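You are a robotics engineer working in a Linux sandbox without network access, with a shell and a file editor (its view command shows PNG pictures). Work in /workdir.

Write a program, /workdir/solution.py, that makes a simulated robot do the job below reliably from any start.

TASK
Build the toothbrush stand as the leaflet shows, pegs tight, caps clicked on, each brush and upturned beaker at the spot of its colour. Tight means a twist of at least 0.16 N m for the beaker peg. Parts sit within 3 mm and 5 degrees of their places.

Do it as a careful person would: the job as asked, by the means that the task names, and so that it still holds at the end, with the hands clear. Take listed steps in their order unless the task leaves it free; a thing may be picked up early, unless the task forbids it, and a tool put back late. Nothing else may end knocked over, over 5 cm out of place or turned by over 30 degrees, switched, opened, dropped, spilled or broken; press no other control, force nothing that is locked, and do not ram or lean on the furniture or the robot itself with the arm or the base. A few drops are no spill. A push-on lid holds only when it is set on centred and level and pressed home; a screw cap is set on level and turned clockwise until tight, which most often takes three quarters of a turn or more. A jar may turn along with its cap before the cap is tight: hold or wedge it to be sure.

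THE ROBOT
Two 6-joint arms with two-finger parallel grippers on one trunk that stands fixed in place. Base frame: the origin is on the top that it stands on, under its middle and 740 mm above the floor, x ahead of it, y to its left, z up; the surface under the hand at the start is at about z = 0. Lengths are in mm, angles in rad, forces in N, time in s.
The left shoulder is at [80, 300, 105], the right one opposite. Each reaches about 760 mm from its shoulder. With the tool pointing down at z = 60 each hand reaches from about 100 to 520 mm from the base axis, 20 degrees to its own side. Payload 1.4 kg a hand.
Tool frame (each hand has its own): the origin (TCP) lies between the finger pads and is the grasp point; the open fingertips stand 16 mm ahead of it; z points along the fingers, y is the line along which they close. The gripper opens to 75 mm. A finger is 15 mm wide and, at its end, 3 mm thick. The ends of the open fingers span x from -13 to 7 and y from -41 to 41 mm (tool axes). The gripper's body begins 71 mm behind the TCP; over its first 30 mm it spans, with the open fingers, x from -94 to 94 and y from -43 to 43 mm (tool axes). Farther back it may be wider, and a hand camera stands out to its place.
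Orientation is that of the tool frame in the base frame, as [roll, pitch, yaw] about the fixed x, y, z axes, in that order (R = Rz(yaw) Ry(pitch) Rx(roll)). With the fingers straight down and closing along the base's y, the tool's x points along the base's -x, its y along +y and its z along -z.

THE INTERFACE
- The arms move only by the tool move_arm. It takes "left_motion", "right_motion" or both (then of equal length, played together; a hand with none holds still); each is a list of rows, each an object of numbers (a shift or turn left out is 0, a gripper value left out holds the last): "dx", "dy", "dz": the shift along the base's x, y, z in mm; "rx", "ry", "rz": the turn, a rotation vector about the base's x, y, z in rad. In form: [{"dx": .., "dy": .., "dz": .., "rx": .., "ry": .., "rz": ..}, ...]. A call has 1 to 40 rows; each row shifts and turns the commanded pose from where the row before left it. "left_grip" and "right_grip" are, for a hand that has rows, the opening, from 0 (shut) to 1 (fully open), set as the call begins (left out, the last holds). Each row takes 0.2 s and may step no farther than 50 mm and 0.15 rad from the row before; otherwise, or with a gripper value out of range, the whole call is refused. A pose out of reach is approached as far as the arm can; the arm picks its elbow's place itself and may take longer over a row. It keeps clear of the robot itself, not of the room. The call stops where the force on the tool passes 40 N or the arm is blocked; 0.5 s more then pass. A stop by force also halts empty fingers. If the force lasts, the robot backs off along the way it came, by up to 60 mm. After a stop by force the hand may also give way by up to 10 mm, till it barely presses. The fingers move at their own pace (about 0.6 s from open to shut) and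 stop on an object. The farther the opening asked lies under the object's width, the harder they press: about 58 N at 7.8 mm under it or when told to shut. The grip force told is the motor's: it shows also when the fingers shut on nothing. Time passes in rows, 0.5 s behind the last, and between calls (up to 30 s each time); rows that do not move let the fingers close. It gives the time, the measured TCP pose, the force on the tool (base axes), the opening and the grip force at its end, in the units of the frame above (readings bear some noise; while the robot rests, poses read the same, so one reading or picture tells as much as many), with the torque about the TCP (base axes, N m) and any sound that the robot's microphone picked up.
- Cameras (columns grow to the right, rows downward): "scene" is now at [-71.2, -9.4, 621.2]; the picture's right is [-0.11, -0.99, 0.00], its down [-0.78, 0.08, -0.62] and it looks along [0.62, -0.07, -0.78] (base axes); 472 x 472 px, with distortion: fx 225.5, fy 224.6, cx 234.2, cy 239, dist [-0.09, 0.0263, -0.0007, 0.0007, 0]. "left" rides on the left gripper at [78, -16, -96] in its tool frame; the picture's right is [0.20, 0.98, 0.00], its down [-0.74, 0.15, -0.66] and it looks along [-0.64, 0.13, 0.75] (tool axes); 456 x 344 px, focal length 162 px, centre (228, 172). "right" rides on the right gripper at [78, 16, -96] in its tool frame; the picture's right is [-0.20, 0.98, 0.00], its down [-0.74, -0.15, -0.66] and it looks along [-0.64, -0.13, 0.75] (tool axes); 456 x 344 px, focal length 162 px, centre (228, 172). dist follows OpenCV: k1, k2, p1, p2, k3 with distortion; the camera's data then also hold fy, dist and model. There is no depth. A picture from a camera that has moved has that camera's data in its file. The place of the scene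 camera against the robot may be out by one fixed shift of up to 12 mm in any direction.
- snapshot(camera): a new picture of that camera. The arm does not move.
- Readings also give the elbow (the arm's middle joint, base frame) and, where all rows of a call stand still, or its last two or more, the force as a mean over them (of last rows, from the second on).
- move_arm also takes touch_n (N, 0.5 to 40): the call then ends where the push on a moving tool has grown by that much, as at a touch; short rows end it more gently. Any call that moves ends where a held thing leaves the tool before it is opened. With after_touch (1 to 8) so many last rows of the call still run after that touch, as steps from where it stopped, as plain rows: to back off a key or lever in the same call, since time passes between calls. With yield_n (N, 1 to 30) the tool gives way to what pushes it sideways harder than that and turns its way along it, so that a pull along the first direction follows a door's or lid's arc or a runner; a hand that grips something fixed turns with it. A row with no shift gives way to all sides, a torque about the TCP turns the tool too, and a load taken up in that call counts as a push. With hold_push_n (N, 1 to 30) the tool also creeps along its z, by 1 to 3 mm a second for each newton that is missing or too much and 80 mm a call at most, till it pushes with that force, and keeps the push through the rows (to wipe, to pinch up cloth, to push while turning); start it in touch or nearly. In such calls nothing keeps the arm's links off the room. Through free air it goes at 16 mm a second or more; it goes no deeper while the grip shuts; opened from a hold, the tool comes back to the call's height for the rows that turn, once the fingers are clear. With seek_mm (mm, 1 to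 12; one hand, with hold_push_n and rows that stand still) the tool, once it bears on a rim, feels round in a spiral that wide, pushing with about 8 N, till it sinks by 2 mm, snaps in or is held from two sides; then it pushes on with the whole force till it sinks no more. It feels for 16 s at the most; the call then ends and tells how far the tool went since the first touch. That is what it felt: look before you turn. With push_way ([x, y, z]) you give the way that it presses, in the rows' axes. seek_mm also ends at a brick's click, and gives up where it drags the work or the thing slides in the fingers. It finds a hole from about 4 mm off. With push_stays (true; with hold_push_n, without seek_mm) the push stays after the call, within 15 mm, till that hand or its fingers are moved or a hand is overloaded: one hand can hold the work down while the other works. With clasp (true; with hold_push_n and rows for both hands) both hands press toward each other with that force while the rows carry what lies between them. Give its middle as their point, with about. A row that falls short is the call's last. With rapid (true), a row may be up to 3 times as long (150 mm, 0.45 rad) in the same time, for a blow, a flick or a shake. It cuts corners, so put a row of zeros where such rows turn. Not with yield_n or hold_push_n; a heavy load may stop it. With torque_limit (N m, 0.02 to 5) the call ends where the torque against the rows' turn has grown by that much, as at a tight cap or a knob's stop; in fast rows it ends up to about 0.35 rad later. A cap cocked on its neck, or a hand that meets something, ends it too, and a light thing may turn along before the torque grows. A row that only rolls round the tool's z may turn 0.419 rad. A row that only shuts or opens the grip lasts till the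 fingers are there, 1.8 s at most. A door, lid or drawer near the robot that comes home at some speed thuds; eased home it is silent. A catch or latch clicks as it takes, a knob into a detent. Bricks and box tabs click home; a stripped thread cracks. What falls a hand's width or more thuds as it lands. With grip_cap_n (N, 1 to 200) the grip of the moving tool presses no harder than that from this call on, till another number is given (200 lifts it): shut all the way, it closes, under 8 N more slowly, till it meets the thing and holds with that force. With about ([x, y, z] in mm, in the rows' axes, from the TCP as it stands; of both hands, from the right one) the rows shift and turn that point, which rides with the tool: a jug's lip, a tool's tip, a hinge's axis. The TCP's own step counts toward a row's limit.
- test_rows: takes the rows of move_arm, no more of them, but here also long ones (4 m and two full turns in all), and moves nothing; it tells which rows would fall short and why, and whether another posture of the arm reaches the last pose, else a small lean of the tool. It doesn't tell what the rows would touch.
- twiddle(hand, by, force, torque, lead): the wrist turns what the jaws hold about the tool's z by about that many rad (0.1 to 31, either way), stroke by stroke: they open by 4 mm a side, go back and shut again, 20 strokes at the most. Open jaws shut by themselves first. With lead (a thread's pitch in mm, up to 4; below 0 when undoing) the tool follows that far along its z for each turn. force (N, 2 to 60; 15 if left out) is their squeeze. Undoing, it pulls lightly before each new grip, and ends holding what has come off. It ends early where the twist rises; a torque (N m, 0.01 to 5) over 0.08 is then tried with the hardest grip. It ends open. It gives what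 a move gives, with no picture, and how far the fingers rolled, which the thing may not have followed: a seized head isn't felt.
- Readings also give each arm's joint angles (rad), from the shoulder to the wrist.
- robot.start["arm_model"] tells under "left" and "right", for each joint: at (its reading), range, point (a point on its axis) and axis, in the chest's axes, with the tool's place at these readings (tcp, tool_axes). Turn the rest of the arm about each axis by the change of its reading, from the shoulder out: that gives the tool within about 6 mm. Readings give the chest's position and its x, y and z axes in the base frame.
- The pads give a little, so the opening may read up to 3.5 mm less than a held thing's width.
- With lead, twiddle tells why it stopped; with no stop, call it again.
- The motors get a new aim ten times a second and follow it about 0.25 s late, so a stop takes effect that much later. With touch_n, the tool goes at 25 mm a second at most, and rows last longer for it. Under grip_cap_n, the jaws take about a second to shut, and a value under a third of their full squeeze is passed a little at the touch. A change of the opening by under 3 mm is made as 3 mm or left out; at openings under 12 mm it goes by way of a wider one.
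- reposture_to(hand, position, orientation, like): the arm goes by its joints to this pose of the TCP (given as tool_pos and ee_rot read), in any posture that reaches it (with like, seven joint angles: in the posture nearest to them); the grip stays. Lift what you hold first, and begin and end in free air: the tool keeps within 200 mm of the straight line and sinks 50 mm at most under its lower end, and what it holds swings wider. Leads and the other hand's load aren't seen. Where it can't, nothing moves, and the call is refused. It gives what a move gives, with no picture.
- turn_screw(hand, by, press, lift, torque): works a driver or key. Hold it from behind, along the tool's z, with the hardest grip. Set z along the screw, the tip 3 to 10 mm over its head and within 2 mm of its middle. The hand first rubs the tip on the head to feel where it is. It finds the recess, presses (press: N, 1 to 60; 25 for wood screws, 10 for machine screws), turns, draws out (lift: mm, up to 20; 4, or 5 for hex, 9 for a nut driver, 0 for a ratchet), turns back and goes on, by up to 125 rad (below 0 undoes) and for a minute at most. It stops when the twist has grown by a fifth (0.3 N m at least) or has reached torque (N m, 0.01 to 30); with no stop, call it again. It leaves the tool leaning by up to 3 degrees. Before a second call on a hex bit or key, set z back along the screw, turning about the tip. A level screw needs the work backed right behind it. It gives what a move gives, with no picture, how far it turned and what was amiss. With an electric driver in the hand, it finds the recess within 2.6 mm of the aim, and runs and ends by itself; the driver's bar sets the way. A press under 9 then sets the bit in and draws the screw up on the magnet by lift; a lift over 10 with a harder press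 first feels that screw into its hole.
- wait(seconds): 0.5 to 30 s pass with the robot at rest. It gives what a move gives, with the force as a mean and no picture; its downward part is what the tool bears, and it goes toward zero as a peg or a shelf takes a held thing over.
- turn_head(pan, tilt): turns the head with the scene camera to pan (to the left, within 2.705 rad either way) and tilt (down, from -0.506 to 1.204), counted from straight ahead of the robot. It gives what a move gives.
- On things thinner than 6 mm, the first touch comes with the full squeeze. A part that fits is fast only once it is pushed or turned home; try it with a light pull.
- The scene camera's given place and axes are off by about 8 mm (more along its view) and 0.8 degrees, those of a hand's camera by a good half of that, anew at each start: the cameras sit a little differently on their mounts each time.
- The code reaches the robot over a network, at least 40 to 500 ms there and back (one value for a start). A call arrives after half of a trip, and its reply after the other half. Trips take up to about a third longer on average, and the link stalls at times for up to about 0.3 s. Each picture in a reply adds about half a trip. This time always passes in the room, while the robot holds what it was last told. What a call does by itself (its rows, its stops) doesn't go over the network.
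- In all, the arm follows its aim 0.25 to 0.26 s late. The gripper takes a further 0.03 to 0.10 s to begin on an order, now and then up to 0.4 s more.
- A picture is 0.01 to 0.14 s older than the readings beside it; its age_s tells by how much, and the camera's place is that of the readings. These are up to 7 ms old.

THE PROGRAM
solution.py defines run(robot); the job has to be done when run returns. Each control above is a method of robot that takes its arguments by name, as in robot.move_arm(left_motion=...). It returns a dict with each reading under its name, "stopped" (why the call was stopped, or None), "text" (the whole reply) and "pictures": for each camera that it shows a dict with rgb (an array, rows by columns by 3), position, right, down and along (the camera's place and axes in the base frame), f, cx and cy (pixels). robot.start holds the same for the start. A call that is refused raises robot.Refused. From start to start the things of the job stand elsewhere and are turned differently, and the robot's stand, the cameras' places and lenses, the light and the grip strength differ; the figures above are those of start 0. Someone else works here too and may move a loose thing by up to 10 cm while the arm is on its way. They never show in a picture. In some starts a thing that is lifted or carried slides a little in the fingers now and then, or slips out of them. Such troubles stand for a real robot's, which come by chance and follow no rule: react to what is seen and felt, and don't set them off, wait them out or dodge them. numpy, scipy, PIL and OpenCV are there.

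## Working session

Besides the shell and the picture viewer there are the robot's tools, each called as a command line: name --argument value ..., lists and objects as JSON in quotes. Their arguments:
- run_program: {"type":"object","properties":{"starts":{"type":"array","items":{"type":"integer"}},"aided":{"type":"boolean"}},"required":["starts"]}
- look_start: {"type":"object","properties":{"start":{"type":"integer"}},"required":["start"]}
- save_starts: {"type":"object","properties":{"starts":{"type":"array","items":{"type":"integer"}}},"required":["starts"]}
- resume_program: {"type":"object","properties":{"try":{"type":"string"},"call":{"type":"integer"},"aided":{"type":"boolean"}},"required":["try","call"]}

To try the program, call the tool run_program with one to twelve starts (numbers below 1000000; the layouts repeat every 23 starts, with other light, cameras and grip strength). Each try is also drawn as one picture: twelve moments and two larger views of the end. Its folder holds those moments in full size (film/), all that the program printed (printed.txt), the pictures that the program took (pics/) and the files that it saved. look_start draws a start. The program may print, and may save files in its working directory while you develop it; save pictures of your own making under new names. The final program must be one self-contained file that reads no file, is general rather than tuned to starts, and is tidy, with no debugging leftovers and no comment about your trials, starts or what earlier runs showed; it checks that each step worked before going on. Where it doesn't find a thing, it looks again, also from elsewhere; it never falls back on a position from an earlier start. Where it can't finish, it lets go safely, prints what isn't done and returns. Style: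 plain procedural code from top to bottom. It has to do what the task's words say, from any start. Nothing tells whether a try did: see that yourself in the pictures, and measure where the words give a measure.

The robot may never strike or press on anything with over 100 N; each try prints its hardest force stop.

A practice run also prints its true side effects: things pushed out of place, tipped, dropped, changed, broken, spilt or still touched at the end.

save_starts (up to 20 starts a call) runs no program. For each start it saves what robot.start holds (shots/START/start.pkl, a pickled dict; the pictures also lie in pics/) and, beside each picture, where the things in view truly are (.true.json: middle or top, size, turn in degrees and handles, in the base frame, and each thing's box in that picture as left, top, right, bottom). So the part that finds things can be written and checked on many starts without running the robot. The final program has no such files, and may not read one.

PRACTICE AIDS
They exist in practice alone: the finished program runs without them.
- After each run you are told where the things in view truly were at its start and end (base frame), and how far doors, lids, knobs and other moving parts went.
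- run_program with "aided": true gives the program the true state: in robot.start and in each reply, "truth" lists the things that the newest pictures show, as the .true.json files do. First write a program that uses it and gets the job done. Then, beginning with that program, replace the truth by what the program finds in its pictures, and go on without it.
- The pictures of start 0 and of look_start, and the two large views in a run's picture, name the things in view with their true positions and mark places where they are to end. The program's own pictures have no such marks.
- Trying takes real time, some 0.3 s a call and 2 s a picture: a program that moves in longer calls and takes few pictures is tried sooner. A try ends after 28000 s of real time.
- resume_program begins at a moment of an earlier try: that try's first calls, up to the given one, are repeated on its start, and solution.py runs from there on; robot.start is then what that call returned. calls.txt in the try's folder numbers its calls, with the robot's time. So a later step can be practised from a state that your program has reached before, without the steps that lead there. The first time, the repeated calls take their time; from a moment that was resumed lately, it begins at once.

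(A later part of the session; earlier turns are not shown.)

```bash
cd /workdir/dev; export OMP_NUM_THREADS=1; cat h.py; cat > t43.py <<'EOF'
from st import *
# foot-alone fit: draws edges with their matched points
run=sys.argv[1];ims=[];sc=4
for n in sys.argv[2:]:
    v,first=restore('/workdir/runs/%s/st_%04d.pkl'%(run,int(n)))
    t=S.named('foot')[0];pose,_=S.expected(t,v)
    s=S.fit(v,S.stage(v),t,pose,np.diag([4,4,4,.05,.05,.05]))
    print(n,(S.untwist(S.inv(pose)@s.best)*[1,1,1,1e3,1e3,1e3]).round(1),s.quality,'eye in foot',S.inv(pose)[:3,3].round())
    im=cv2.resize(v.rgb.astype(np.uint8),None,fx=sc,fy=sc,interpolation=cv2.INTER_CUBIC)
    e0=S.visible_edges(v,S.stage(v),t,pose)
    for p in e0.pixels: cv2.circle(im,tuple(((p+.5)*sc).astype(int)),1,(0,0,255),-1)
    for p,nn,o,f,c in zip(s.edges.pixels,s.edges.normals,s.offsets,s.found,s.edges.crease):
        cv2.circle(im,tuple(((p+.5)*sc).astype(int)),1,((255,0,255) if c else (0,200,0)) if f else (255,0,0),-1)
    ims.append(im[:260*sc,40*sc:440*sc])
cv2.imwrite('/workdir/v/st.png',np.vstack(ims)[...,::-1])
EOF
python t43.py 034_start110 181
```

```text
import sys,glob,pickle,json,time,numpy as np,cv2
sys.path.insert(0,'/workdir/dev')
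from mont import mont,snaps
np.set_printoptions(precision=2,suppress=True,linewidth=200)
def source(): return ''.join(open(f).read() for f in sorted(glob.glob('/workdir/src/*.py')))
def load():
    import types
    m=types.ModuleType('sol');open('/tmp/sol_cat.py','w').write(source());exec(compile(source(),'/tmp/sol_cat.py','exec'),m.__dict__);return m
def overlay(m,view,sc=2,balls=False,crop=None):
    im=cv2.resize(view.rgb.astype(np.uint8),None,fx=sc,fy=sc,interpolation=cv2.INTER_CUBIC);s=m.stage(view)
    for t,p in s.things:
        if t.paint is None or t.name in('mast','pedestal'): continue
        e=m.visible_edges(view,s,t,p)
        if not len(e.pixels): continue
        off,f=m.match_edges(view,t.paint,e,1.5)
        for uv,o,k in zip(e.pixels,off,f): cv2.circle(im,tuple(map(int,np.round((uv+.5)*sc-.5))),1 if sc>2 else 0,(0,255,0) if k and abs(o)<.8 else (255,0,0),-1)
    if balls:
        for c,r in zip(s.centres,s.radii):
            if c[2]>30: cv2.circle(im,tuple(map(int,(m.pixels_of(view,c)+.5)*sc)),int(r/np.linalg.norm(c)*view.focal[0]*sc*np.linalg.norm(c)/c[2]),(255,255,0),1)
    return im[:int(crop*sc)] if crop else im
181 [ 1.7  1.8  0.6 73.5 -5.7 -0.7] 0.9067357512953368 eye in foot [-139.  -65.  258.]
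```

View /workdir/v/st.png

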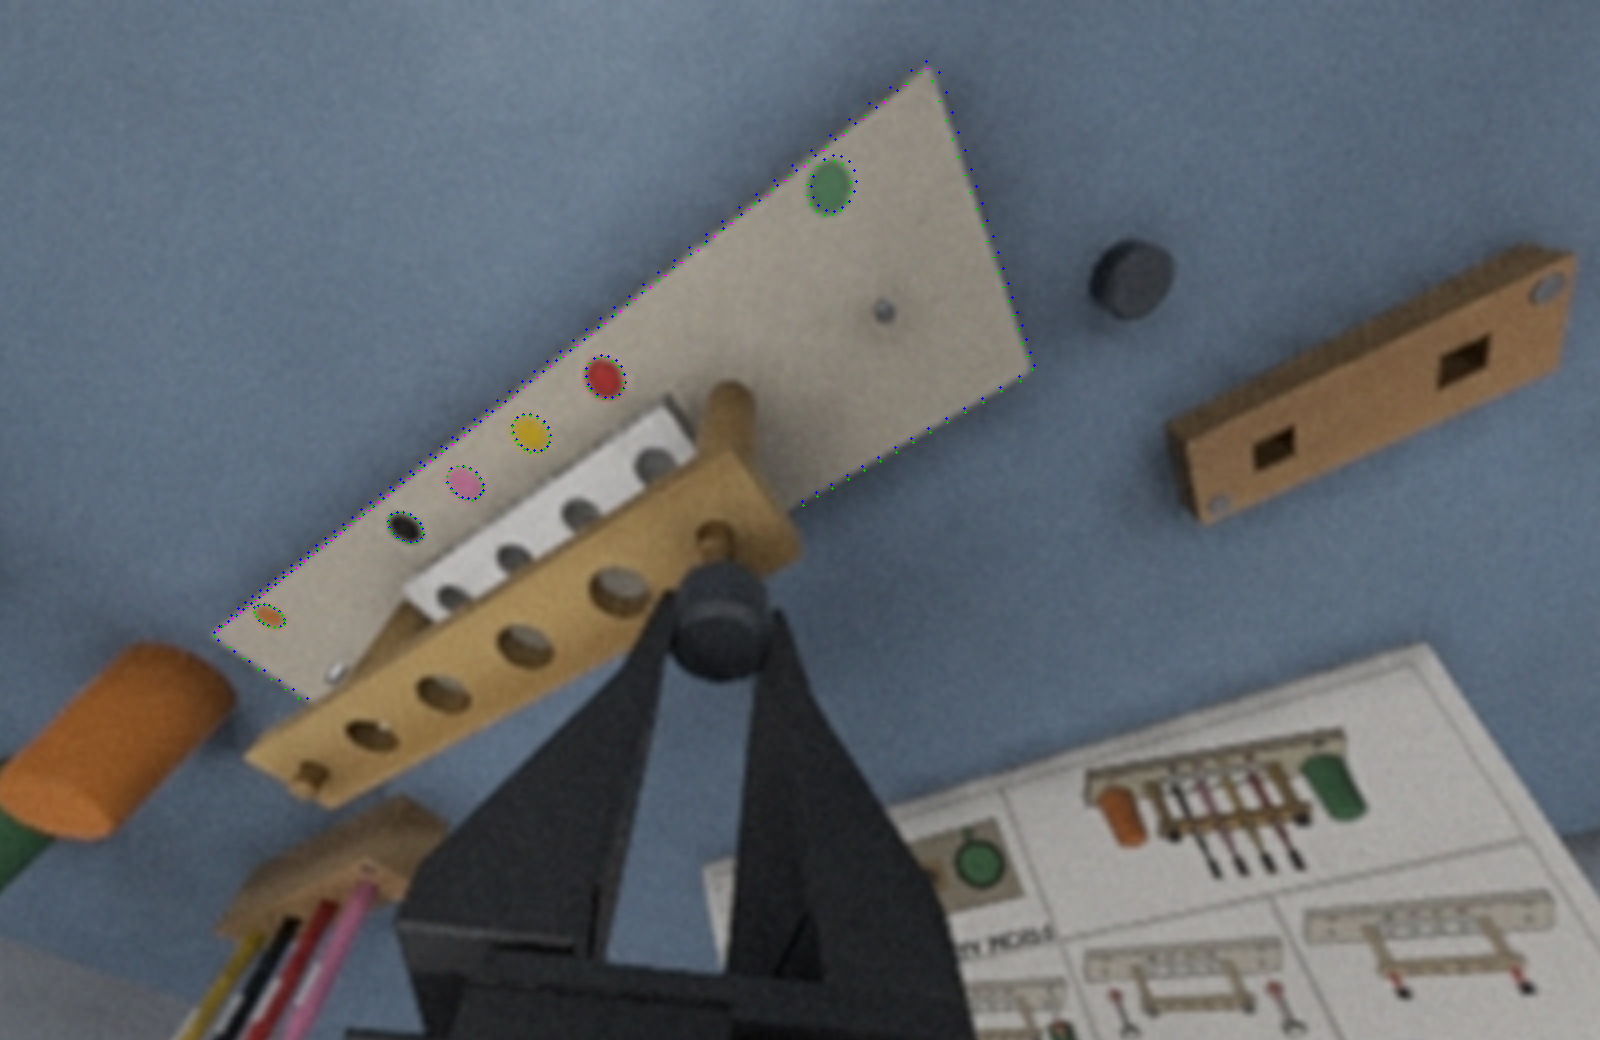

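```bash
cd /workdir/dev; export OMP_NUM_THREADS=1; cat > t44.py <<'EOF'
from st import *
import glob
unit,norm=S.unit,S.norm
MODE=[0,2.5]
old=S.solid_edges
def solid_edges(view, solid, pose):
    eye = -pose[:3, 3] @ pose[:3, :3]
    front = solid.normals @ eye > solid.offsets
    one, other = front[solid.edges[:, 2]], front[solid.edges[:, 3]]
    chosen = (one != other) | (one & other & solid.sharp & (solid.role == "body"))
    edges, crease = solid.edges[chosen], (one & other)[chosen]
    if not len(edges):
        return np.zeros((0, 10))
    starts, ends = solid.corners[edges[:, 0]], solid.corners[edges[:, 1]]
    lengths = norm(unit(starts - eye) - unit(ends - eye), axis=1) * view.focal[0] + 1e-9
    count = int(np.clip(lengths.sum() / 2.5, 16, 200))
    stations = (np.arange(count) + 0.5) * lengths.sum() / count
    k = np.searchsorted(np.cumsum(lengths), stations)
    share = ((np.cumsum(lengths)[k] - stations) / lengths[k])[:, None]
    points = starts[k] * share + ends[k] * (1 - share)
    faces = np.where(front[edges[k, 3]], edges[k, 3], edges[k, 2])
    out= np.c_[points, points + 0.01 * unit(ends - starts)[k], points + 0.01 * unit(solid.middles[faces] - points), crease[k]]
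    if MODE[0] and len(solid.corners)==8 and solid.role=='body':
        planes=unit(np.cross(points-eye,(ends-starts)[k]))/norm(points-eye,axis=1)[:,None]
        w=2*view.focal[0]*np.abs(((solid.middles[edges[k,2:]]-points[:,None])*planes[:,None]).sum(2))
        bad=(front[edges[k,2:]]&(w<MODE[1])).any(1)
        if MODE[0]==2: bad&=~crease[k]
        if MODE[0]==3: bad=(bad&~crease[k])|(bad&(front[edges[k,2:]]&(w<MODE[1])&(w>0.7)).any(1))
        out=out[~bad]
    return out
S.solid_edges=solid_edges
name=sys.argv[1];part=int(sys.argv[2]);rows=[]
for run in sorted(glob.glob('/workdir/runs/034_*'))[part::2]:
    fs=sorted(glob.glob(run+'/st_*.pkl'))
    for f in fs[25::int(sys.argv[3])]:
        v,first=restore(f)
        t=S.named(name)[0]
        if not v.arm or t.pose is None or t.holder or (name!='foot' and t.place is None): continue
        pose,_=S.expected(t,v);sc=S.stage(v);r=[]
        for m in ((0,0),(1,2.5),(2,2.5),(1,4),(2,4)):
            MODE[:]=m
            s=S.fit(v,sc,t,pose,np.diag([2,2,2,.03,.03,.03]))
            if s is None or not S.convincing(s): r.append(np.full(14,np.nan));continue
            r.append(np.r_[S.untwist(S.inv(pose)@s.best)*[1,1,1,1e3,1e3,1e3],np.sqrt(np.diag(S.inv(s.weight.T@s.weight)))*[1,1,1,1e3,1e3,1e3],s.quality,s.count])
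        rows.append((f[14:],S.inv(pose)[:3,3],np.array(r)))
pickle.dump(rows,open('/workdir/v/t44_%s_%d.pkl'%(name,part),'wb'))
EOF
time (python t44.py foot 0 3 & python t44.py foot 1 3; wait)
cat > t45.py <<'EOF'
import pickle,sys,numpy as np
np.set_printoptions(precision=1,suppress=True,linewidth=200)
name=sys.argv[1];rows=sum([pickle.load(open('/workdir/v/t44_%s_%d.pkl'%(name,p),'rb')) for p in (0,1)],[])
E=np.array([r[1] for r in rows]);R=np.array([r[2] for r in rows]);print(len(rows))
half,h={'foot':(44.8,20),'bridge':(16.8,11.5),'dish':(16,12)}[name]
w=(np.abs(E[:,1])-half)*h/(E[:,2]**2+E[:,1]**2)*162
for lo,hi in((-99,0),(0,.7),(.7,1.5),(1.5,2.5),(2.5,4),(4,6),(6,99)):
    k=(w>lo)&(w<=hi)
    print(lo,hi,k.sum())
    for m in range(R.shape[1]):
        x=R[k,m];ok=~np.isnan(x[:,0]);x=x[ok]
        if len(x): print('   ',m,ok.sum(),'rms',np.sqrt((x[:,:6]**2).mean(0)),'roll mean %.1f max %.0f'%((x[:,3]*np.sign(E[k][ok,1])).mean(),np.abs(x[:,3]).max()),'sd',np.median(x[:,6:12],0),'q %.2f'%x[:,12].mean())
EOF
python t45.py foot
```

```text
742
-99 0 181
    0 130 rms [ 0.7  0.6  0.7 11.6  6.9  3.7] roll mean -1.5 max 82 sd [0.3 0.3 1.  9.3 4.6 1.9] q 0.98
    1 130 rms [ 0.7  0.6  0.7 11.6  7.   3.7] roll mean -1.6 max 83 sd [0.3 0.3 1.  9.3 4.6 1.9] q 0.98
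    2 130 rms [ 0.7  0.6  0.6 11.5  6.8  3.7] roll mean -1.6 max 82 sd [0.3 0.3 1.  9.3 4.5 1.9] q 0.98
    3 130 rms [ 0.7  0.6  0.7 11.6  7.   3.7] roll mean -1.7 max 83 sd [0.3 0.3 1.  9.4 4.7 1.9] q 0.98
    4 130 rms [ 0.6  0.6  0.7 11.1  7.1  3.7] roll mean -1.6 max 82 sd [0.3 0.3 1.  9.4 4.6 1.9] q 0.98
0 0.7 26
    0 23 rms [ 0.7  0.8  1.2 24.3  6.8  2.2] roll mean -16.7 max 43 sd [0.2 0.2 0.4 5.4 3.1 1.6] q 0.92
    1 22 rms [ 0.7  0.9  0.8 19.5  6.6  3.1] roll mean 9.4 max 44 sd [0.3 0.3 0.6 7.5 3.5 2.2] q 0.94
    2 22 rms [ 0.7  1.   0.8 18.9  6.5  2.5] roll mean 6.7 max 43 sd [0.3 0.3 0.5 7.2 3.2 1.9] q 0.94
    3 23 rms [ 0.7  0.9  1.  17.8  7.8  4.7] roll mean 8.8 max 44 sd [0.3 0.3 0.6 7.7 3.6 2.2] q 0.94
    4 22 rms [ 0.9  1.   0.8 19.7  7.5  3.5] roll mean 4.9 max 43 sd [0.3 0.3 0.5 7.3 3.2 1.8] q 0.93
0.7 1.5 35
    0 28 rms [ 1.5  1.3  2.2 67.7  7.5  3.8] roll mean -59.8 max 120 sd [0.2 0.2 0.3 5.2 2.3 1.6] q 0.89
    1 28 rms [ 0.9  0.9  0.9 30.4  3.7  2.9] roll mean 15.4 max 71 sd [0.2 0.2 0.3 5.8 2.4 1.8] q 0.97
    2 28 rms [ 0.7  1.   0.7 31.3  3.4  2.5] roll mean 11.7 max 71 sd [0.2 0.2 0.3 5.6 2.2 1.7] q 0.95
    3 28 rms [ 0.9  0.9  0.8 30.3  3.6  2.8] roll mean 15.0 max 71 sd [0.3 0.3 0.3 6.4 2.7 1.8] q 0.97
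    4 28 rms [ 0.8  1.   0.7 31.4  3.5  2.6] roll mean 12.8 max 71 sd [0.2 0.2 0.3 5.9 2.3 1.7] q 0.96
1.5 2.5 39
    0 33 rms [ 1.9  1.4  1.8 48.8 16.6  5.5] roll mean -28.5 max 151 sd [0.4 0.3 0.8 6.1 4.2 2.6] q 0.90
    1 32 rms [ 1.4  0.9  1.3 10.3 14.   4.3] roll mean -3.9 max 37 sd [0.5 0.5 0.9 8.4 6.2 3.2] q 0.96
    2 32 rms [ 1.5  0.8  1.3  9.6 13.9  4. ] roll mean -4.0 max 24 sd [0.4 0.3 0.7 8.  5.  2.5] q 0.95
    3 32 rms [ 1.5  1.   1.2 10.  14.1  4.3] roll mean -2.1 max 38 sd [ 0.5  0.6  1.  10.2  6.6  3.5] q 0.96
    4 32 rms [ 1.5  0.9  1.3  9.9 14.   3.9] roll mean -2.8 max 25 sd [0.4 0.4 0.7 8.8 4.7 2.5] q 0.95
2.5 4 110
    0 93 rms [ 0.6  0.6  1.  14.3  5.2  3. ] roll mean -11.4 max 38 sd [0.3 0.2 0.4 5.3 2.5 1.9] q 0.95
    1 93 rms [ 0.6  0.6  0.8 13.9  4.1  2.8] roll mean -10.5 max 39 sd [0.3 0.3 0.4 5.6 2.9 2.1] q 0.96
    2 93 rms [ 0.5  0.6  0.9 13.5  3.8  2.6] roll mean -9.7 max 38 sd [0.3 0.2 0.4 5.6 2.7 2. ] q 0.96
    3 92 rms [ 0.5  0.7  0.8 10.1  3.7  2.6] roll mean 1.1 max 36 sd [0.4 0.4 0.4 7.7 3.2 2.3] q 0.96
    4 92 rms [ 0.6  0.8  0.9 10.9  4.1  2.3] roll mean 2.5 max 32 sd [0.3 0.3 0.4 6.6 2.8 2.1] q 0.95
4 6 155
    0 112 rms [ 1.1  1.   1.  11.   5.6  4.5] roll mean -5.8 max 69 sd [0.2 0.3 0.3 3.3 2.5 2.2] q 0.90
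    1 113 rms [ 1.2  1.3  1.  11.2  5.2  4.4] roll mean -6.2 max 69 sd [0.3 0.3 0.3 3.4 2.7 2.2] q 0.90
    2 112 rms [ 1.1  1.   1.  10.4  4.6  4. ] roll mean -5.2 max 66 sd [0.2 0.3 0.3 3.4 2.5 2.2] q 0.90
    3 111 rms [ 1.2  1.1  1.  11.4  5.4  4.9] roll mean -6.3 max 69 sd [0.3 0.3 0.3 3.5 2.7 2.3] q 0.90
    4 113 rms [ 1.   1.2  1.  10.4  4.6  4.1] roll mean -4.6 max 66 sd [0.3 0.3 0.3 3.4 2.6 2.2] q 0.90
6 99 196
    0 147 rms [1.1 1.  0.8 8.5 5.7 6.5] roll mean -2.5 max 63 sd [0.8 1.3 0.9 4.5 4.4 5.6] q 0.89
    1 147 rms [1.1 1.  0.8 8.5 4.6 6.9] roll mean -2.7 max 65 sd [1.1 1.4 0.9 4.7 4.3 6.5] q 0.89
    2 148 rms [1.  1.  0.9 8.2 4.4 6.5] roll mean -2.1 max 65 sd [1.  1.4 0.9 4.7 4.3 6.2] q 0.89
    3 146 rms [1.1 1.  0.9 8.2 4.6 6.5] roll mean -2.6 max 64 sd [1.1 1.4 0.9 4.7 4.5 6.5] q 0.89
    4 147 rms [1.1 1.  0.9 8.5 4.4 6.7] roll mean -2.2 max 67 sd [1.  1.4 0.9 4.7 4.4 6.4] q 0.89
real	1m38.369s
user	2m53.992s
sys	0m1.640s
```

```bash
cd /workdir/dev; export OMP_NUM_THREADS=1; for n in bridge dish; do (python t44.py $n 0 4 & python t44.py $n 1 4; wait); python t45.py $n | grep -v '^    [13] '; done
```

```text
480
-99 0 30
    0 17 rms [ 0.7  0.8  2.  22.3 22.3  5.3] roll mean -1.8 max 57 sd [ 0.2  0.3  0.8 20.5 10.6  2.7] q 0.92
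    2 17 rms [ 0.9  0.8  1.5 20.9 15.9  5.1] roll mean -1.8 max 56 sd [ 0.2  0.3  0.9 20.4 12.4  2.8] q 0.92
    4 17 rms [ 0.8  0.8  1.5 20.8 15.6  5.6] roll mean -1.9 max 57 sd [ 0.2  0.3  0.9 20.3 12.4  2.8] q 0.93
0 0.7 20
    0 19 rms [ 1.   0.9  1.3 26.9 14.1  6.6] roll mean -22.1 max 46 sd [ 0.3  0.2  0.5 10.7  6.3  2.3] q 0.89
    2 19 rms [ 1.2  0.9  1.7 25.1 15.4  6.2] roll mean -9.5 max 67 sd [ 0.4  0.4  0.7 21.8  8.3  2.9] q 0.91
    4 19 rms [ 1.2  0.9  1.6 24.7 16.   5.9] roll mean -9.8 max 65 sd [ 0.4  0.4  0.7 21.7  7.   2.5] q 0.90
0.7 1.5 14
    0 14 rms [ 1.1  0.4  1.1 37.7 15.9  6.2] roll mean -32.8 max 60 sd [0.2 0.2 0.3 8.2 5.  2.3] q 0.87
    2 14 rms [ 1.4  0.9  1.5 41.5 17.3  8.6] roll mean -24.9 max 64 sd [ 0.2  0.2  0.3 12.6  5.3  2.6] q 0.88
    4 14 rms [ 1.4  0.8  1.5 40.8 17.1  8.9] roll mean -23.9 max 61 sd [ 0.2  0.3  0.3 12.6  5.5  2.6] q 0.88
1.5 2.5 13
    0 10 rms [ 0.4  0.8  0.7 34.7 11.6  3.1] roll mean -22.5 max 76 sd [0.2 0.4 1.  9.7 9.7 3. ] q 0.91
    2 10 rms [ 1.3  0.9  1.4 22.7 11.8  6.6] roll mean -14.2 max 40 sd [ 0.3  0.4  1.1 14.9 11.1  4.3] q 0.89
    4 10 rms [ 1.3  0.9  1.4 24.8 11.2  7. ] roll mean -14.1 max 40 sd [ 0.3  0.5  1.3 14.9 12.2  4.5] q 0.90
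2.5 4 36
    0 29 rms [ 0.5  0.6  0.5 18.7  6.8  4.2] roll mean -9.5 max 49 sd [0.2 0.2 0.3 8.8 3.9 2.5] q 0.94
    2 29 rms [ 0.5  0.7  0.5 18.3  6.6  4.3] roll mean -9.0 max 49 sd [0.2 0.2 0.3 8.8 4.  2.5] q 0.94
    4 29 rms [ 0.4  0.6  0.5 16.2  6.2  4.8] roll mean -4.7 max 43 sd [0.3 0.4 0.4 9.9 5.3 2.8] q 0.95
4 6 79
    0 62 rms [ 0.5  1.   0.6 16.7  5.4  9.4] roll mean -5.7 max 43 sd [0.4 0.6 0.5 9.2 5.  4.6] q 0.95
    2 62 rms [ 0.5  1.   0.6 16.3  5.4  9.4] roll mean -5.8 max 42 sd [0.4 0.6 0.6 9.2 5.1 4.9] q 0.95
    4 61 rms [ 0.5  1.   0.5 15.   5.5  9.4] roll mean -5.6 max 43 sd [ 0.5  0.7  0.6 10.   5.4  5. ] q 0.95
6 99 288
    0 204 rms [ 1.2  1.3  0.6 23.   4.3 16. ] roll mean -1.3 max 166 sd [0.6 0.4 0.3 4.5 2.1 6.7] q 0.91
    2 202 rms [ 1.1  1.2  0.5 14.3  4.1 14. ] roll mean 1.4 max 66 sd [0.6 0.4 0.3 8.  2.1 7. ] q 0.91
    4 200 rms [ 1.1  1.4  0.5 15.6  4.  15. ] roll mean 1.3 max 71 sd [0.6 0.4 0.4 8.4 2.2 7.2] q 0.92
551
-99 0 40
    0 1 rms [0.8 0.2 0.1 4.5 5.2 1.4] roll mean 4.5 max 5 sd [ 3.1  0.6  1.2 36.7  8.2  3.7] q 0.88
    2 1 rms [0.8 0.2 0.1 4.5 5.1 1.4] roll mean 4.5 max 5 sd [ 3.1  0.6  1.2 36.6  8.2  3.7] q 0.88
    4 1 rms [0.7 0.2 0.1 4.7 4.6 1.4] roll mean 4.7 max 5 sd [ 3.1  0.6  1.2 36.4  8.2  3.7] q 0.88
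0 0.7 56
    0 4 rms [0.4 0.5 0.4 3.3 3.3 2.7] roll mean 0.4 max 5 sd [ 2.1  0.9  1.8 43.5 16.2  3.6] q 0.98
    2 3 rms [0.4 0.5 0.4 3.9 4.2 2.4] roll mean 0.5 max 5 sd [ 2.1  1.4  2.3 64.7 21.8  3.8] q 0.97
    4 3 rms [0.4 0.5 0.4 3.8 3.7 2.3] roll mean 0.5 max 5 sd [ 2.1  1.4  2.3 64.2 21.8  3.8] q 0.97
0.7 1.5 47
    0 21 rms [ 0.6  0.6  0.5 12.7  6.5  4.3] roll mean 7.8 max 36 sd [ 2.8  1.2  2.5 45.5 23.6  4.8] q 0.97
    2 20 rms [ 0.6  0.5  0.5 12.9  6.5  3. ] roll mean 8.2 max 36 sd [ 2.7  1.1  2.5 44.3 23.2  4.7] q 0.98
    4 20 rms [ 0.6  0.5  0.5 13.   6.5  3. ] roll mean 8.2 max 36 sd [ 2.7  1.1  2.5 44.3 23.2  4.7] q 0.97
1.5 2.5 57
    0 41 rms [ 0.6  0.8  0.7 18.3  9.   3.9] roll mean 2.3 max 40 sd [ 0.9  1.   2.  26.6 12.6  4.6] q 0.97
    2 41 rms [ 0.6  0.8  0.7 18.   8.9  3.6] roll mean 2.7 max 40 sd [ 0.9  1.   2.  26.6 12.6  4.6] q 0.97
    4 41 rms [ 0.6  0.8  0.7 18.   9.8  3.5] roll mean 3.0 max 40 sd [ 0.9  1.   2.  26.5 12.6  4.6] q 0.97
2.5 4 120
    0 95 rms [0.5 0.7 0.6 9.8 4.3 3.7] roll mean 3.1 max 26 sd [ 2.7  1.7  2.2 20.3 13.2  8.8] q 0.95
    2 95 rms [0.5 0.7 0.6 9.7 4.7 3.9] roll mean 3.3 max 26 sd [ 2.7  1.7  2.3 20.2 13.1  8.7] q 0.95
    4 95 rms [0.5 0.7 0.6 9.5 4.9 3.9] roll mean 3.3 max 26 sd [ 2.7  1.7  2.2 20.3 13.3  8.9] q 0.95
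4 6 87
    0 46 rms [ 0.5  0.8  0.7 13.8  4.2  5.1] roll mean 1.0 max 86 sd [ 1.2  1.5  1.3 10.8  8.8  9.3] q 0.95
    2 46 rms [ 0.5  0.8  0.6 12.5  3.9  4.6] roll mean 1.4 max 76 sd [ 1.2  1.8  1.5 11.3  8.8  9.3] q 0.95
    4 46 rms [ 0.5  0.8  0.7 14.   3.9  4.6] roll mean 1.1 max 87 sd [ 1.2  1.8  1.5 11.3  8.9  9.3] q 0.95
6 99 144
    0 112 rms [ 0.8  1.1  0.7 29.5  7.2 12.1] roll mean -9.2 max 115 sd [0.2 0.5 0.3 3.4 3.7 6.6] q 0.90
    2 110 rms [ 0.8  1.   0.7 27.7  6.8 12. ] roll mean -9.3 max 112 sd [0.3 0.5 0.3 3.4 3.8 6.8] q 0.90
    4 111 rms [ 0.8  1.   0.7 28.8  6.8 12. ] roll mean -8.1 max 114 sd [0.3 0.5 0.3 3.5 3.8 7.2] q 0.90
```

```bash
cd /workdir; ls runs/034_start114 | grep -v -E '^(st|cp)_' ; ls dev | tr '\n' ' '; grep -E "^placed|^Setback|^move brush" runs/034_start114/log.txt | tail -42; cat src/j_grasp.py
```

```text
calls.txt
film
film.png
glides.txt
log.txt
pics
printed.txt
solution.py
an1.py an10.py an11.py an12.py an13.py an14.py an15.py an16.py an17.py an18.py an19.py an2.py an20.py an3.py an3g.py an4.py an5.py an6.py an7.py an8.py an9.py build.py cp.py dims.json dims.py dims2.py dims3.py e1.py e2.py ed.py fake.py fakebot.py fitkin.py foot_views.pkl h.py lib0.py mont.py pecks.py plot.py st.py t1.py t10.py t11.py t12.py t13.py t14.py t15.py t16.py t17.py t18.py t19.py t2.py t20.py t21.py t22.py t23.py t24.py t25.py t26.py t3.py t30.py t31.py t32.py t33.py t34.py t35.py t36.py t37.py t38.py t39.py t4.py t40.py t41.py t42.py t43.py t44.py t45.py t5.py t6.py t7.py t8.py t8d.py t9.py t_colors.py tail.py vis0.py x1.py x10.py x11.py x12.py x2.py x3.py x4.py x5.py x6.py x7.py x8.py x9.py move brush pink right tilt 60 cost 8.8 [190. 187.  18.] t=1248
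placed brush pink [-0.7 -1.1 -0.2] 0.019 yaw -0.03 q 0.87 t=1310
move brush dark left tilt -15 cost 16.8 [103. -59.   5.] t=1310
move brush dark right tilt 60 cost 10.3 [165. 162.  17.] t=1366
placed brush dark [-0.2  0.  -0.1] 0.014 yaw 0.01 q 0.85 t=1434
move brush yellow left tilt -15 cost 17.3 [103. -59.   5.] t=1434
move brush yellow right tilt 68 cost 11.2 [216. 214.  17.] t=1496
placed brush yellow [-3.  -2.  -0.1] 0.052 yaw 0.03 q 0.87 t=1572
placed brush yellow [-1.4 -5.3 -0.1] 0.049 yaw 0.00 q 0.79 t=1577
Setback: the brush does not sit right
move brush yellow right tilt 75 cost 16.6 [216. 214.  17.] t=1577
placed brush yellow [ 0.7  2.7 -0.1] 0.024 yaw 0.06 q 0.91 t=1623
placed brush yellow [ 0.4  1.8 -0.1] 0.004 yaw 0.02 q 0.93 t=1629
placed beaker green [-0.1 -0.8  0.9] 0.006 yaw -0.02 q 0.94 t=1634
placed beaker orange [-0.5 -1.2  1. ] 0.004 yaw -0.80 q 0.92 t=1634
placed brush red [ 1.3 -1.  -1.2] 0.019 yaw -0.03 q 0.88 t=1634
placed brush yellow [ 0.7  2.3 -0.1] 0.006 yaw 0.02 q 0.89 t=1634
placed brush pink [-0.9  0.4 -0.8] 0.011 yaw -0.14 q 0.75 t=1634
placed brush pink [-0.6 -1.2 -0.8] 0.010 yaw -0.13 q 0.91 t=1638
Setback: the brush does not sit right
move brush pink right tilt 68 cost 14.0 [190. 188.  17.] t=1638
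placed brush pink [ 0.1 -0.3 -0.1] 0.025 yaw 0.16 q 0.70 t=1687
placed brush pink [-0.4 -0.8 -0.1] 0.024 yaw 0.16 q 0.86 t=1690
Setback: the brush does not sit right
move brush pink right tilt 68 cost 14.1 [190. 188.  17.] t=1690
placed brush pink [-1.9 -0.9 -0.1] 0.022 yaw 0.01 q 0.77 t=1736
placed beaker green [ 0.2 -0.7  1. ] 0.012 yaw -0.04 q 0.96 t=1740
placed beaker orange [-0.2 -1.3  1.1] 0.006 yaw -0.80 q 0.77 t=1740
placed brush red [ 0.2  1.2 -1.4] 0.007 yaw 0.03 q 0.89 t=1740
placed brush yellow [ 0.2  2.2 -0.5] 0.012 yaw 0.08 q 0.94 t=1740
placed brush pink [-2.3 -1.3 -0.2] 0.018 yaw -0.01 q 0.75 t=1740
placed brush dark [-1.5  0.2 -1.2] 0.006 yaw -0.22 q 0.98 t=1740
placed brush dark [-1.8 -0.9 -1.2] 0.006 yaw -0.19 q 0.90 t=1744
Setback: the brush does not sit right
move brush dark right tilt 60 cost 12.4 [165. 163.  17.] t=1744
placed brush dark [-0.9 -0.9 -0.1] 0.023 yaw -0.03 q 0.97 t=1768
placed beaker green [ 0.2 -0.6  1. ] 0.011 yaw -0.04 q 1.00 t=1772
placed beaker orange [-0.3 -1.2  1.1] 0.038 yaw -0.79 q 0.86 t=1772
placed brush red [ 0.1  1.  -1.4] 0.012 yaw -0.00 q 0.89 t=1772
placed brush yellow [-0.2  1.6 -0.6] 0.017 yaw -0.00 q 0.94 t=1772
placed brush pink [-2.8  0.3 -0.5] 0.010 yaw -0.08 q 0.78 t=1772
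placed brush dark [ 0.   0.4 -0.2] 0.024 yaw -0.05 q 1.00 t=1772


# ---------------------------------------------------------------- choosing grasps

def grasps_of(kind):
    """All ways to hold a kind of thing, by hold and tilt, and by the turn about its z."""
    if kind.grasps is None:
        tilts = np.arange(-24, 24) * PI / 24
        x, z, width, reach, cost, tilt = np.array([hold + (tilt,) for hold in kind.holds for tilt in tilts]).T
        poses = turn(Z, np.arange(kind.turns) * 2 * PI / kind.turns) \
            @ (shift(x, 0, z) @ turn(Y, tilt) @ turn(X, PI) @ shift(z=-reach))[:, None]
        points = carry(inv(poses), kind.points)
        ahead, across, depth = np.moveaxis(points, -1, 0)
        cuts = np.array(FINGER_CUTS)[::-1]
        between = (depth < 16) & (ahead < 10) & (ahead > np.interp(depth, cuts[:, 0], cuts[:, 2]) - 7)
        balls = np.array(HAND_BALLS + CAMERA_BALLS + [(x, -y, z, r) for x, y, z, r in CAMERA_BALLS])
        fits = ((np.abs(across) * between).max(2) < width[:, None] / 2 + 1.5) \
            & ((norm(points[..., None, :] - balls[:, :3], axis=-1) - balls[:, 3]).min((2, 3)) > 4)
        kind.grasps = Bag(poses=poses, tilt=tilt, width=width, back=np.maximum(28 - (depth * between).min(2), 40),
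                          cost=np.where(fits, cost[:, None], np.inf))
    return kind.grasps


def crowding(arm, brush, tool):
    """The cost of coming near the other brushes with the open hand, as they lean over at the lightest touch."""
    balls = hand_balls(arm, brush.kind.holds[0][2] + 2 * SPARE)
    centres = carry(tool @ shift(z=[0, -12, -24, -36]), balls[:, :3]).reshape(-1, 3)
    rooms = [(distances(centres, other) - np.tile(balls[:, 3], 4)).min() for other in obstacles()
             if other.name == "brush" and other is not brush]
    return 0.5 * np.maximum(10 - np.array(rooms), 0).sum()


def assess(arm, thing, pose, joint):
    """The cost of each grasp for taking a thing from a pose or leaving it there."""
    grasps = grasps_of(thing.kind)
    tools = pose @ grasps.poses
    tilt = grasps.tilt[:, None]
    allowed = (tools[..., 2, 2] < -0.2) & (tilt > joint.tilts[0] - 0.01) & (tilt < joint.tilts[1] + 0.01)
    costs = np.where(allowed, grasps.cost + joint.care * np.abs(tilt), np.inf)
    k = np.nonzero(costs < np.inf)
    stations = [shift(z=height) @ tools[k] for height in (0, 8, joint.lift / 2, joint.lift)] \
        + [tools[k] @ shift(z=-share * grasps.back[k]) for share in (0.5, 1)]
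    joints = joints_for(arm, np.array(stations), -LEEWAY, np.array([0, 0.03, 0.07, 0.15, 0.15, 0.35])[:, None])
    reached = ~np.isnan(joints).any((0, 2))
    strain = 0.3 * joints[0, :, 4] ** 2 + 0.05 * joints[0, :, 5] ** 2 + 8 * np.maximum(0.75 - joints[..., 2].min(0), 0) \
        + 8 * np.maximum(np.abs(joints[..., 4:]).max(0) - HIGHEST[4:] + 0.2, 0).sum(1)
    costs[k] += np.where(reached, 0.5 * (1 + tools[k][:, 2, 2]) + strain, np.inf)
    for width in np.unique(grasps.width[k[0][reached]]):
        some = reached & (grasps.width[k[0]] == width)
        room = clearance(arm, joints[:, some].reshape(-1, 6), width + 2 * SPARE, ignoring=thing).reshape(6, -1)
        room[:2] = np.minimum(room[:2], clearance(arm, joints[:2, some].reshape(-1, 6), width, ignoring=thing).reshape(2, -1))
        costs[k[0][some], k[1][some]] += np.where(room.min(0) > 0.5, (2 / (np.maximum(room, 0) + 1)).sum(0), np.inf)
    for hold, copy in np.argwhere(costs < np.inf) if thing.name == "brush" else []:
        costs[hold, copy] += crowding(arm, thing, tools[hold, copy])
    return costs


def site(thing, pose, joint, support, blocked=()):
    """A pose of a thing with the costs of both arms. Grasps that its symmetry makes alike count as their best one.

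    On its stud, a peg costs the more the fewer of them there are, as the strokes get short.
    """
    costs = np.array([assess(arm, thing, pose, joint) for arm in world.arms])
    for side, hold, copy in blocked:
        costs[side, max(hold - 1, 0):hold + 2, np.arange(copy - 2, copy + 3) % thing.kind.turns] += 1
        costs[side, hold, copy] += 2
    if joint is JOINTS["peg"]:
        costs += 40 / np.maximum((costs < np.inf).sum(2, keepdims=True), 1)
    costs = costs.reshape(2, costs.shape[1], thing.kind.symmetry, -1)
    return Bag(pose=pose, joint=joint, support=support, costs=costs.min(2), copies=costs.argmin(2))


def occupant(name, pose):
    """The thing of a kind that is at a pose, or None."""
    return next((thing for thing in obstacles() if thing.name == name and norm(thing.pose[:3, 3] - pose[:3, 3]) < 17), None)


def stopovers(thing, count):
    """Where a thing could be set down to be gripped anew: at random on bare table, or a brush in a free hole."""
    others = [other for other in obstacles() if other is not thing]
    if thing.name == "brush":
        _, holes, depth = FIXTURES["brush"]
        rack, foot = named("rack")[0], named("foot")[0]
        for pose, joint, support in [(rack.pose @ shift(x, 0, depth), JOINTS["rack"], rack) for x in holes] \
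                + [(foot.pose @ shift(x, 0, BRUSH_Z), JOINTS["brush"], foot) for x in BRUSH_X]:
            if not occupant("brush", pose):
                yield from ((pose @ turn(Z, yaw), joint, support) for yaw in np.arange(8) * PI / 4)
        return
    points = table_points()
    points = points[np.min([distances(points + [0, 0, 5], other) for other in others], 0) > 50]
    nearness = np.exp(-(norm(points - named("foot")[0].pose[:3, 3], axis=1) / 220) ** 2)
    for point in RANDOM.choice(points, count, p=nearness / nearness.sum()):
        rest = thing.kind.rests[RANDOM.integers(len(thing.kind.rests))]
        pose = shift(*point) @ turn(Z, RANDOM.uniform(-PI, PI)) @ shift(*-carry(rest, thing.points).mean(0)[:2]) @ rest
        outline = carry(pose, thing.points)
        if min(distances(outline, other).min() for other in others) > 25 and all(over_table(p, 60) for p in outline[::10]):
            yield pose, JOINTS["table"], None


def plan(thing, place, count):
    """The first move on the cheapest way to a place on the foot, with stopovers unless count is 0; or None."""
    foot = named("foot")[0]
    there = occupant(thing.name, foot.pose @ place)
    if there is not thing and (there or thing.engaged):
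        return None
    sites = [site(thing, thing.pose, thing.joint, thing.support, thing.missed),
             site(thing, foot.pose @ place, JOINTS[thing.name], foot, thing.failed)]
    if not all((entry.costs < np.inf).any() for entry in sites):
        return None
    sites += [site(thing, *stop) for stop in thing.stops + (list(stopovers(thing, count)) if count and not thing.engaged else [])]
    table = np.array([entry.costs.ravel() for entry in sites])
    moves = np.array([(row + table).min(1) for row in table]) + 5
    totals, onward = dijkstra(np.where(moves < np.inf, moves, 0), indices=1, return_predecessors=True)
    if totals[0] == np.inf:
        return None
    start, end, later = sites[0], sites[onward[0]], onward[onward[0]]
    k = np.unravel_index((start.costs + end.costs).argmin(), start.costs.shape)
    grasps, period = grasps_of(thing.kind), start.costs.shape[2]
    which, turns = (k[1], start.copies[k] * period + k[2]), end.copies[k] - start.copies[k]
    support, goal = end.support, end.pose @ turn(Z, turns * 2 * PI / thing.kind.symmetry)
    return Bag(thing=thing, arm=world.arms[k[0]], key=(k[0],) + which, end_key=k[:2] + (end.copies[k] * period + k[2],),
               grasp=grasps.poses[which], back=grasps.back[which],
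               width=grasps.width[k[1]], opening=grasps.width[k[1]] + 2 * SPARE, tilt=grasps.tilt[k[1]],
               support=support, goal=inv(support.pose) @ goal if support else goal, joint=end.joint,
               place=place if end is sites[1] else None, cost=totals[0], retries=0,
               stops=[(sites[later].pose, sites[later].joint, sites[later].support)] if later > 1 else [])


def outlook(tasks):
    """For each of some brushes, what it costs to place them all if that one goes first.

    One that needs a stopover had better go early, while holes are still free.
    """
    totals = []
    for thing, place in tasks:
        move, pose = plan(thing, place, 0), thing.pose
        thing.pose = named("foot")[0].pose @ place
        later = min(outlook([task for task in tasks if task[0] is not thing]), default=0)
        thing.pose = pose
        totals.append(later + (move.cost if move else 30 - len(tasks)))
    return totals


def choose(tasks):
    """The best next move for any of some things with their places."""
    if tasks[0][0].name == "brush":
        moves = (plan(*tasks[k], count) for k in np.argsort(outlook(tasks)) for count in (0, 1))
    else:
        moves = sorted(filter(None, [plan(*task, 0) for task in tasks]), key=lambda move: move.cost) \
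            or (plan(*task, count) for count in (60, 150, 300) for task in tasks)
    for move in filter(None, moves):
        return move
    for thing, _ in tasks:
        thing.confirmed = thing.engaged
    raise Setback("no way to take the %s to its place" % tasks[0][0].name)
```

```bash
cd /workdir/dev; export OMP_NUM_THREADS=1; cat > t46.py <<'EOF'
from st import *
import glob
# crops of untouched brushes in the rack, with their views, for the yaw calibration
part=int(sys.argv[1]);rows=[]
for run in sorted(glob.glob('/workdir/runs/034_*'))[part::2]:
    for f in sorted(glob.glob(run+'/st_*.pkl'))[12:]:
        v,first=restore(f)
        if not v.arm: continue
        sc=None
        for i,t in enumerate(S.world.things):
            if t.name!='brush' or t.pose is None or t.handled or t.holder: continue
            pose,_=S.expected(t,v);eye=S.inv(pose)[:3,3]-[0,0,130]
            if np.linalg.norm(eye)>330: continue
            px=S.pixels_of(v,S.carry(pose,[(0,0,100),(0,0,185)]))
            if (S.carry(pose,[(0,0,100),(0,0,185)])[:,2]<20).any() or (px<5).any() or (px>[450,260]).any(): continue
            rows.append((f,i,t.paint,eye))
pickle.dump(rows,open('/workdir/v/t46_%d.pkl'%part,'wb'));print(len(rows))
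EOF
time (python t46.py 0 & python t46.py 1; wait)
cat > t47.py <<'EOF'
from st import *
rows=sum([pickle.load(open('/workdir/v/t46_%d.pkl'%p,'rb')) for p in (0,1)],[])
E=np.array([r[3] for r in rows]);az=np.degrees(np.arctan2(E[:,0],-E[:,1]));d=np.linalg.norm(E,axis=1);el=np.degrees(np.arcsin(E[:,2]/d))
print(np.histogram(az,np.arange(-180,181,30))[0],np.histogram(d,np.arange(90,331,40))[0],np.histogram(el,np.arange(-15,91,15))[0])
ims=[]
for paint in('red','yellow','pink','dark'):
    k=[i for i in np.argsort(d) if rows[i][2]==paint and abs(az[i])<60 and el[i]<45];k=k[:60:10];row=[]
    for i in k:
        v,_=restore(rows[i][0]);t=S.world.things[rows[i][1]];pose,_=S.expected(t,v)
        s=S.fit(v,S.stage(v),t,pose,np.diag([2,2,1,.02,.02,.002]));pose=s.best if s else pose
        # unwrap: sample on the plane facing the camera through the brush's axis
        e=S.inv(pose)[:3,3];side=S.unit(np.cross([0,0,1],e))
        u,z=np.meshgrid(np.arange(-18,18,.2),np.arange(195,85,-.4))
        P=u[...,None]*side+z[...,None]*np.array([0,0,1.])
        im=cv2.remap(v.rgb,S.pixels_of(v,S.carry(pose,P.reshape(-1,3))).reshape(*u.shape,2).astype(np.float32),None,cv2.INTER_CUBIC).clip(0,255).astype(np.uint8)
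        cv2.putText(im,'%d %d %d'%(az[i],el[i],d[i]),(2,12),0,.45,(255,255,255));row.append(im)
    row+=[row[0]*0]*(6-len(row));ims.append(np.hstack(row))
cv2.imwrite('/workdir/v/st.png',np.vstack(ims)[...,::-1])
EOF
python t47.py
```

```text
223
221
[  9   2   7  21  94 127 117  44   5   0   3  15] [ 10 157 128  36  27  78] [128 119  46  57  18   2   5]
real	0m28.229s
user	0m49.588s
sys	0m3.508s
```

View /workdir/v/st.png

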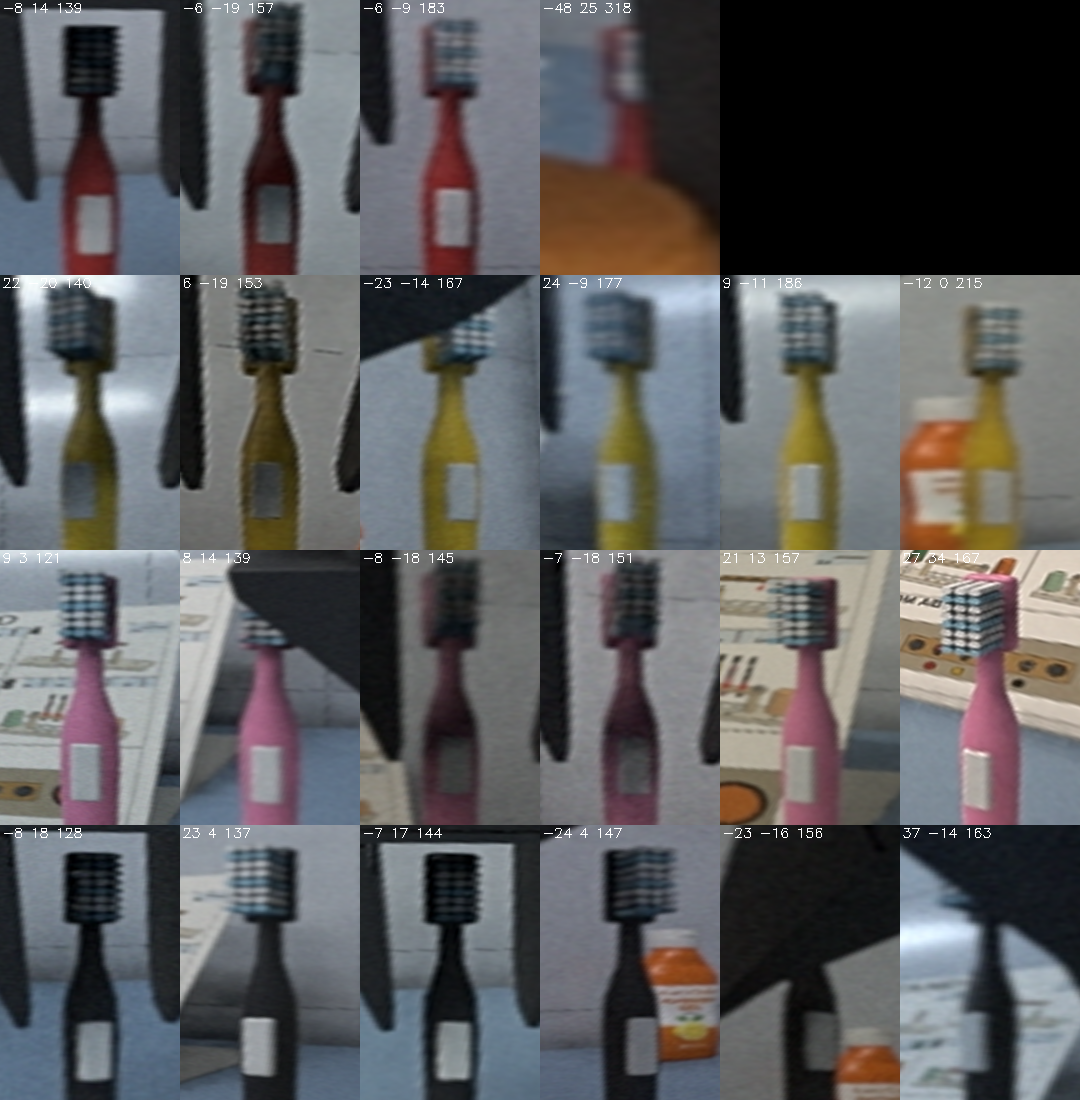

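```bash
cd /workdir/dev; export OMP_NUM_THREADS=1; cat > t48.py <<'EOF'
from st import *
import os
def dataset():
    f='/workdir/v/t48.pkl'
    rows=sum([pickle.load(open('/workdir/v/t46_%d.pkl'%p,'rb')) for p in (0,1)],[])
    out=[]
    for f,i,paint,e in rows:
        az=np.degrees(np.arctan2(e[0],-e[1]));d=np.linalg.norm(e);el=np.degrees(np.arcsin(e[2]/d))
        if abs(az)<80 and el<60: out.append((f,i,paint,az,el,d))
    return out
def views():
    last=None
    for f,i,paint,az,el,d in dataset():
        if f!=last: v,_=restore(f);sc=S.stage(v);last=f
        t=S.world.things[i];foot=S.named('foot')[0]
        pose=S.expected(t,v)[0]@S.turn(2,S.untwist(S.inv(t.pose)@foot.pose)[5])
        yield v,sc,t,pose,(paint,az,el,d,f)
def table(R):
    R=[r for r in R if r[1] is not None];az=np.array([r[0][1] for r in R]);d=np.array([r[0][3] for r in R]);P=np.array([r[0][0] for r in R]);y=np.array([r[1] for r in R]);sd=np.array([r[2] for r in R])
    ok=sd<90
    print('n',ok.sum(),'of',len(R),'rms %.0f mean %.0f mad %.0f sd %.0f'%(np.sqrt((y[ok]**2).mean()),y[ok].mean(),1.48*np.median(abs(y[ok])),np.median(sd[ok])))
    for p in('red','yellow','pink','dark'):
        print('%-7s'%p,end='')
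        for lo,hi in((-80,-40),(-40,-20),(-20,0),(0,20),(20,40),(40,80)):
            k=ok&(P==p)&(az>lo)&(az<=hi)
            print(' | %3d %4.0f+-%3.0f'%(k.sum(),np.median(y[k]),1.48*np.median(abs(y[k]-np.median(y[k])))) if k.sum() else ' |'+' '*14,end='')
        print()
    for lo,hi in((0,160),(160,200),(200,400)):
        k=ok&(d>lo)&(d<=hi);print('  d',lo,hi,k.sum(),'median %.0f rms %.0f sd %.0f'%(np.median(y[k]),np.sqrt((y[k]**2).mean()),np.median(sd[k])))
def yaw_of(v,sc,t,pose):
    s=S.fit(v,sc,t,pose,np.diag([1.5,1.5,1,.015,.015,.2]))
    if not S.convincing(s): return None,None
    return 1e3*S.untwist(S.inv(pose)@s.best)[5],1e3*np.sqrt(S.inv(s.weight.T@s.weight)[5,5])
if __name__=='__main__':
    table([(m,)+yaw_of(v,sc,t,pose) for v,sc,t,pose,m in views()])
EOF
time python t48.py
```

```text
n 271 of 375 rms 94 mean -36 mad 44 sd 57
red     |   3  -57+- 30 |   3  -38+- 16 |  19  -21+- 43 |   1  -12+-  0 |   2  -15+- 24 |              
yellow  |   2  -43+- 19 |  20 -190+-148 |   5 -241+-  9 |   8   44+-202 |   8 -202+-157 |              
pink    |  12  -25+- 22 |   3  -22+-  1 |  29   10+- 23 |  41  -18+- 20 |  32  -47+- 23 |              
dark    |               |  23  -10+- 33 |  33  -17+- 38 |   6    1+-  6 |  21    6+- 27 |              
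  d 0 160 111 median -6 rms 83 sd 46
  d 160 200 96 median -27 rms 109 sd 58
  d 200 400 64 median -22 rms 86 sd 62
real	0m20.376s
user	0m19.715s
sys	0m0.648s
```

```bash
cd /workdir/dev; export OMP_NUM_THREADS=1; cat > t49.py <<'EOF'
from t48 import *
ims=[];n=0
for v,sc,t,pose,m in views():
    if m[0]!=sys.argv[1]: continue
    n+=1
    if n%int(sys.argv[2]): continue
    s=S.fit(v,sc,t,pose,np.diag([1.5,1.5,1,.015,.015,.2]))
    if s is None: continue
    c=S.pixels_of(v,S.carry(s.best,[0,0,125]));K=7;x0,y0=int(c[0])-22,int(c[1])-30
    M=np.array([[K,0,-K*x0+(K-1)/2],[0,K,-K*y0+(K-1)/2]])
    im=cv2.warpAffine(v.rgb.astype(np.uint8),M,(44*K,60*K),flags=cv2.INTER_CUBIC)
    for p,nn,o,f in zip(s.edges.pixels,s.edges.normals,s.offsets,s.found):
        q=M@np.r_[p,1];r=M@np.r_[p+o*nn,1]
        cv2.circle(im,tuple(q.astype(int)),1,(0,200,0) if f else (255,0,0),-1)
        if f: cv2.line(im,tuple(q.astype(int)),tuple(r.astype(int)),(0,0,255))
    cv2.putText(im,'az%d d%d yaw %d q%.2f'%(m[1],m[3],1e3*S.untwist(S.inv(pose)@s.best)[5],s.quality),(2,12),0,.45,(255,255,255));ims.append(im)
ims=ims[:10];ims+=[ims[0]*0]*(10-len(ims))
cv2.imwrite('/workdir/v/st.png',np.vstack([np.hstack(ims[:5]),np.hstack(ims[5:])])[...,::-1])
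EOF
python t49.py yellow 6
```

```text
(no output)
```

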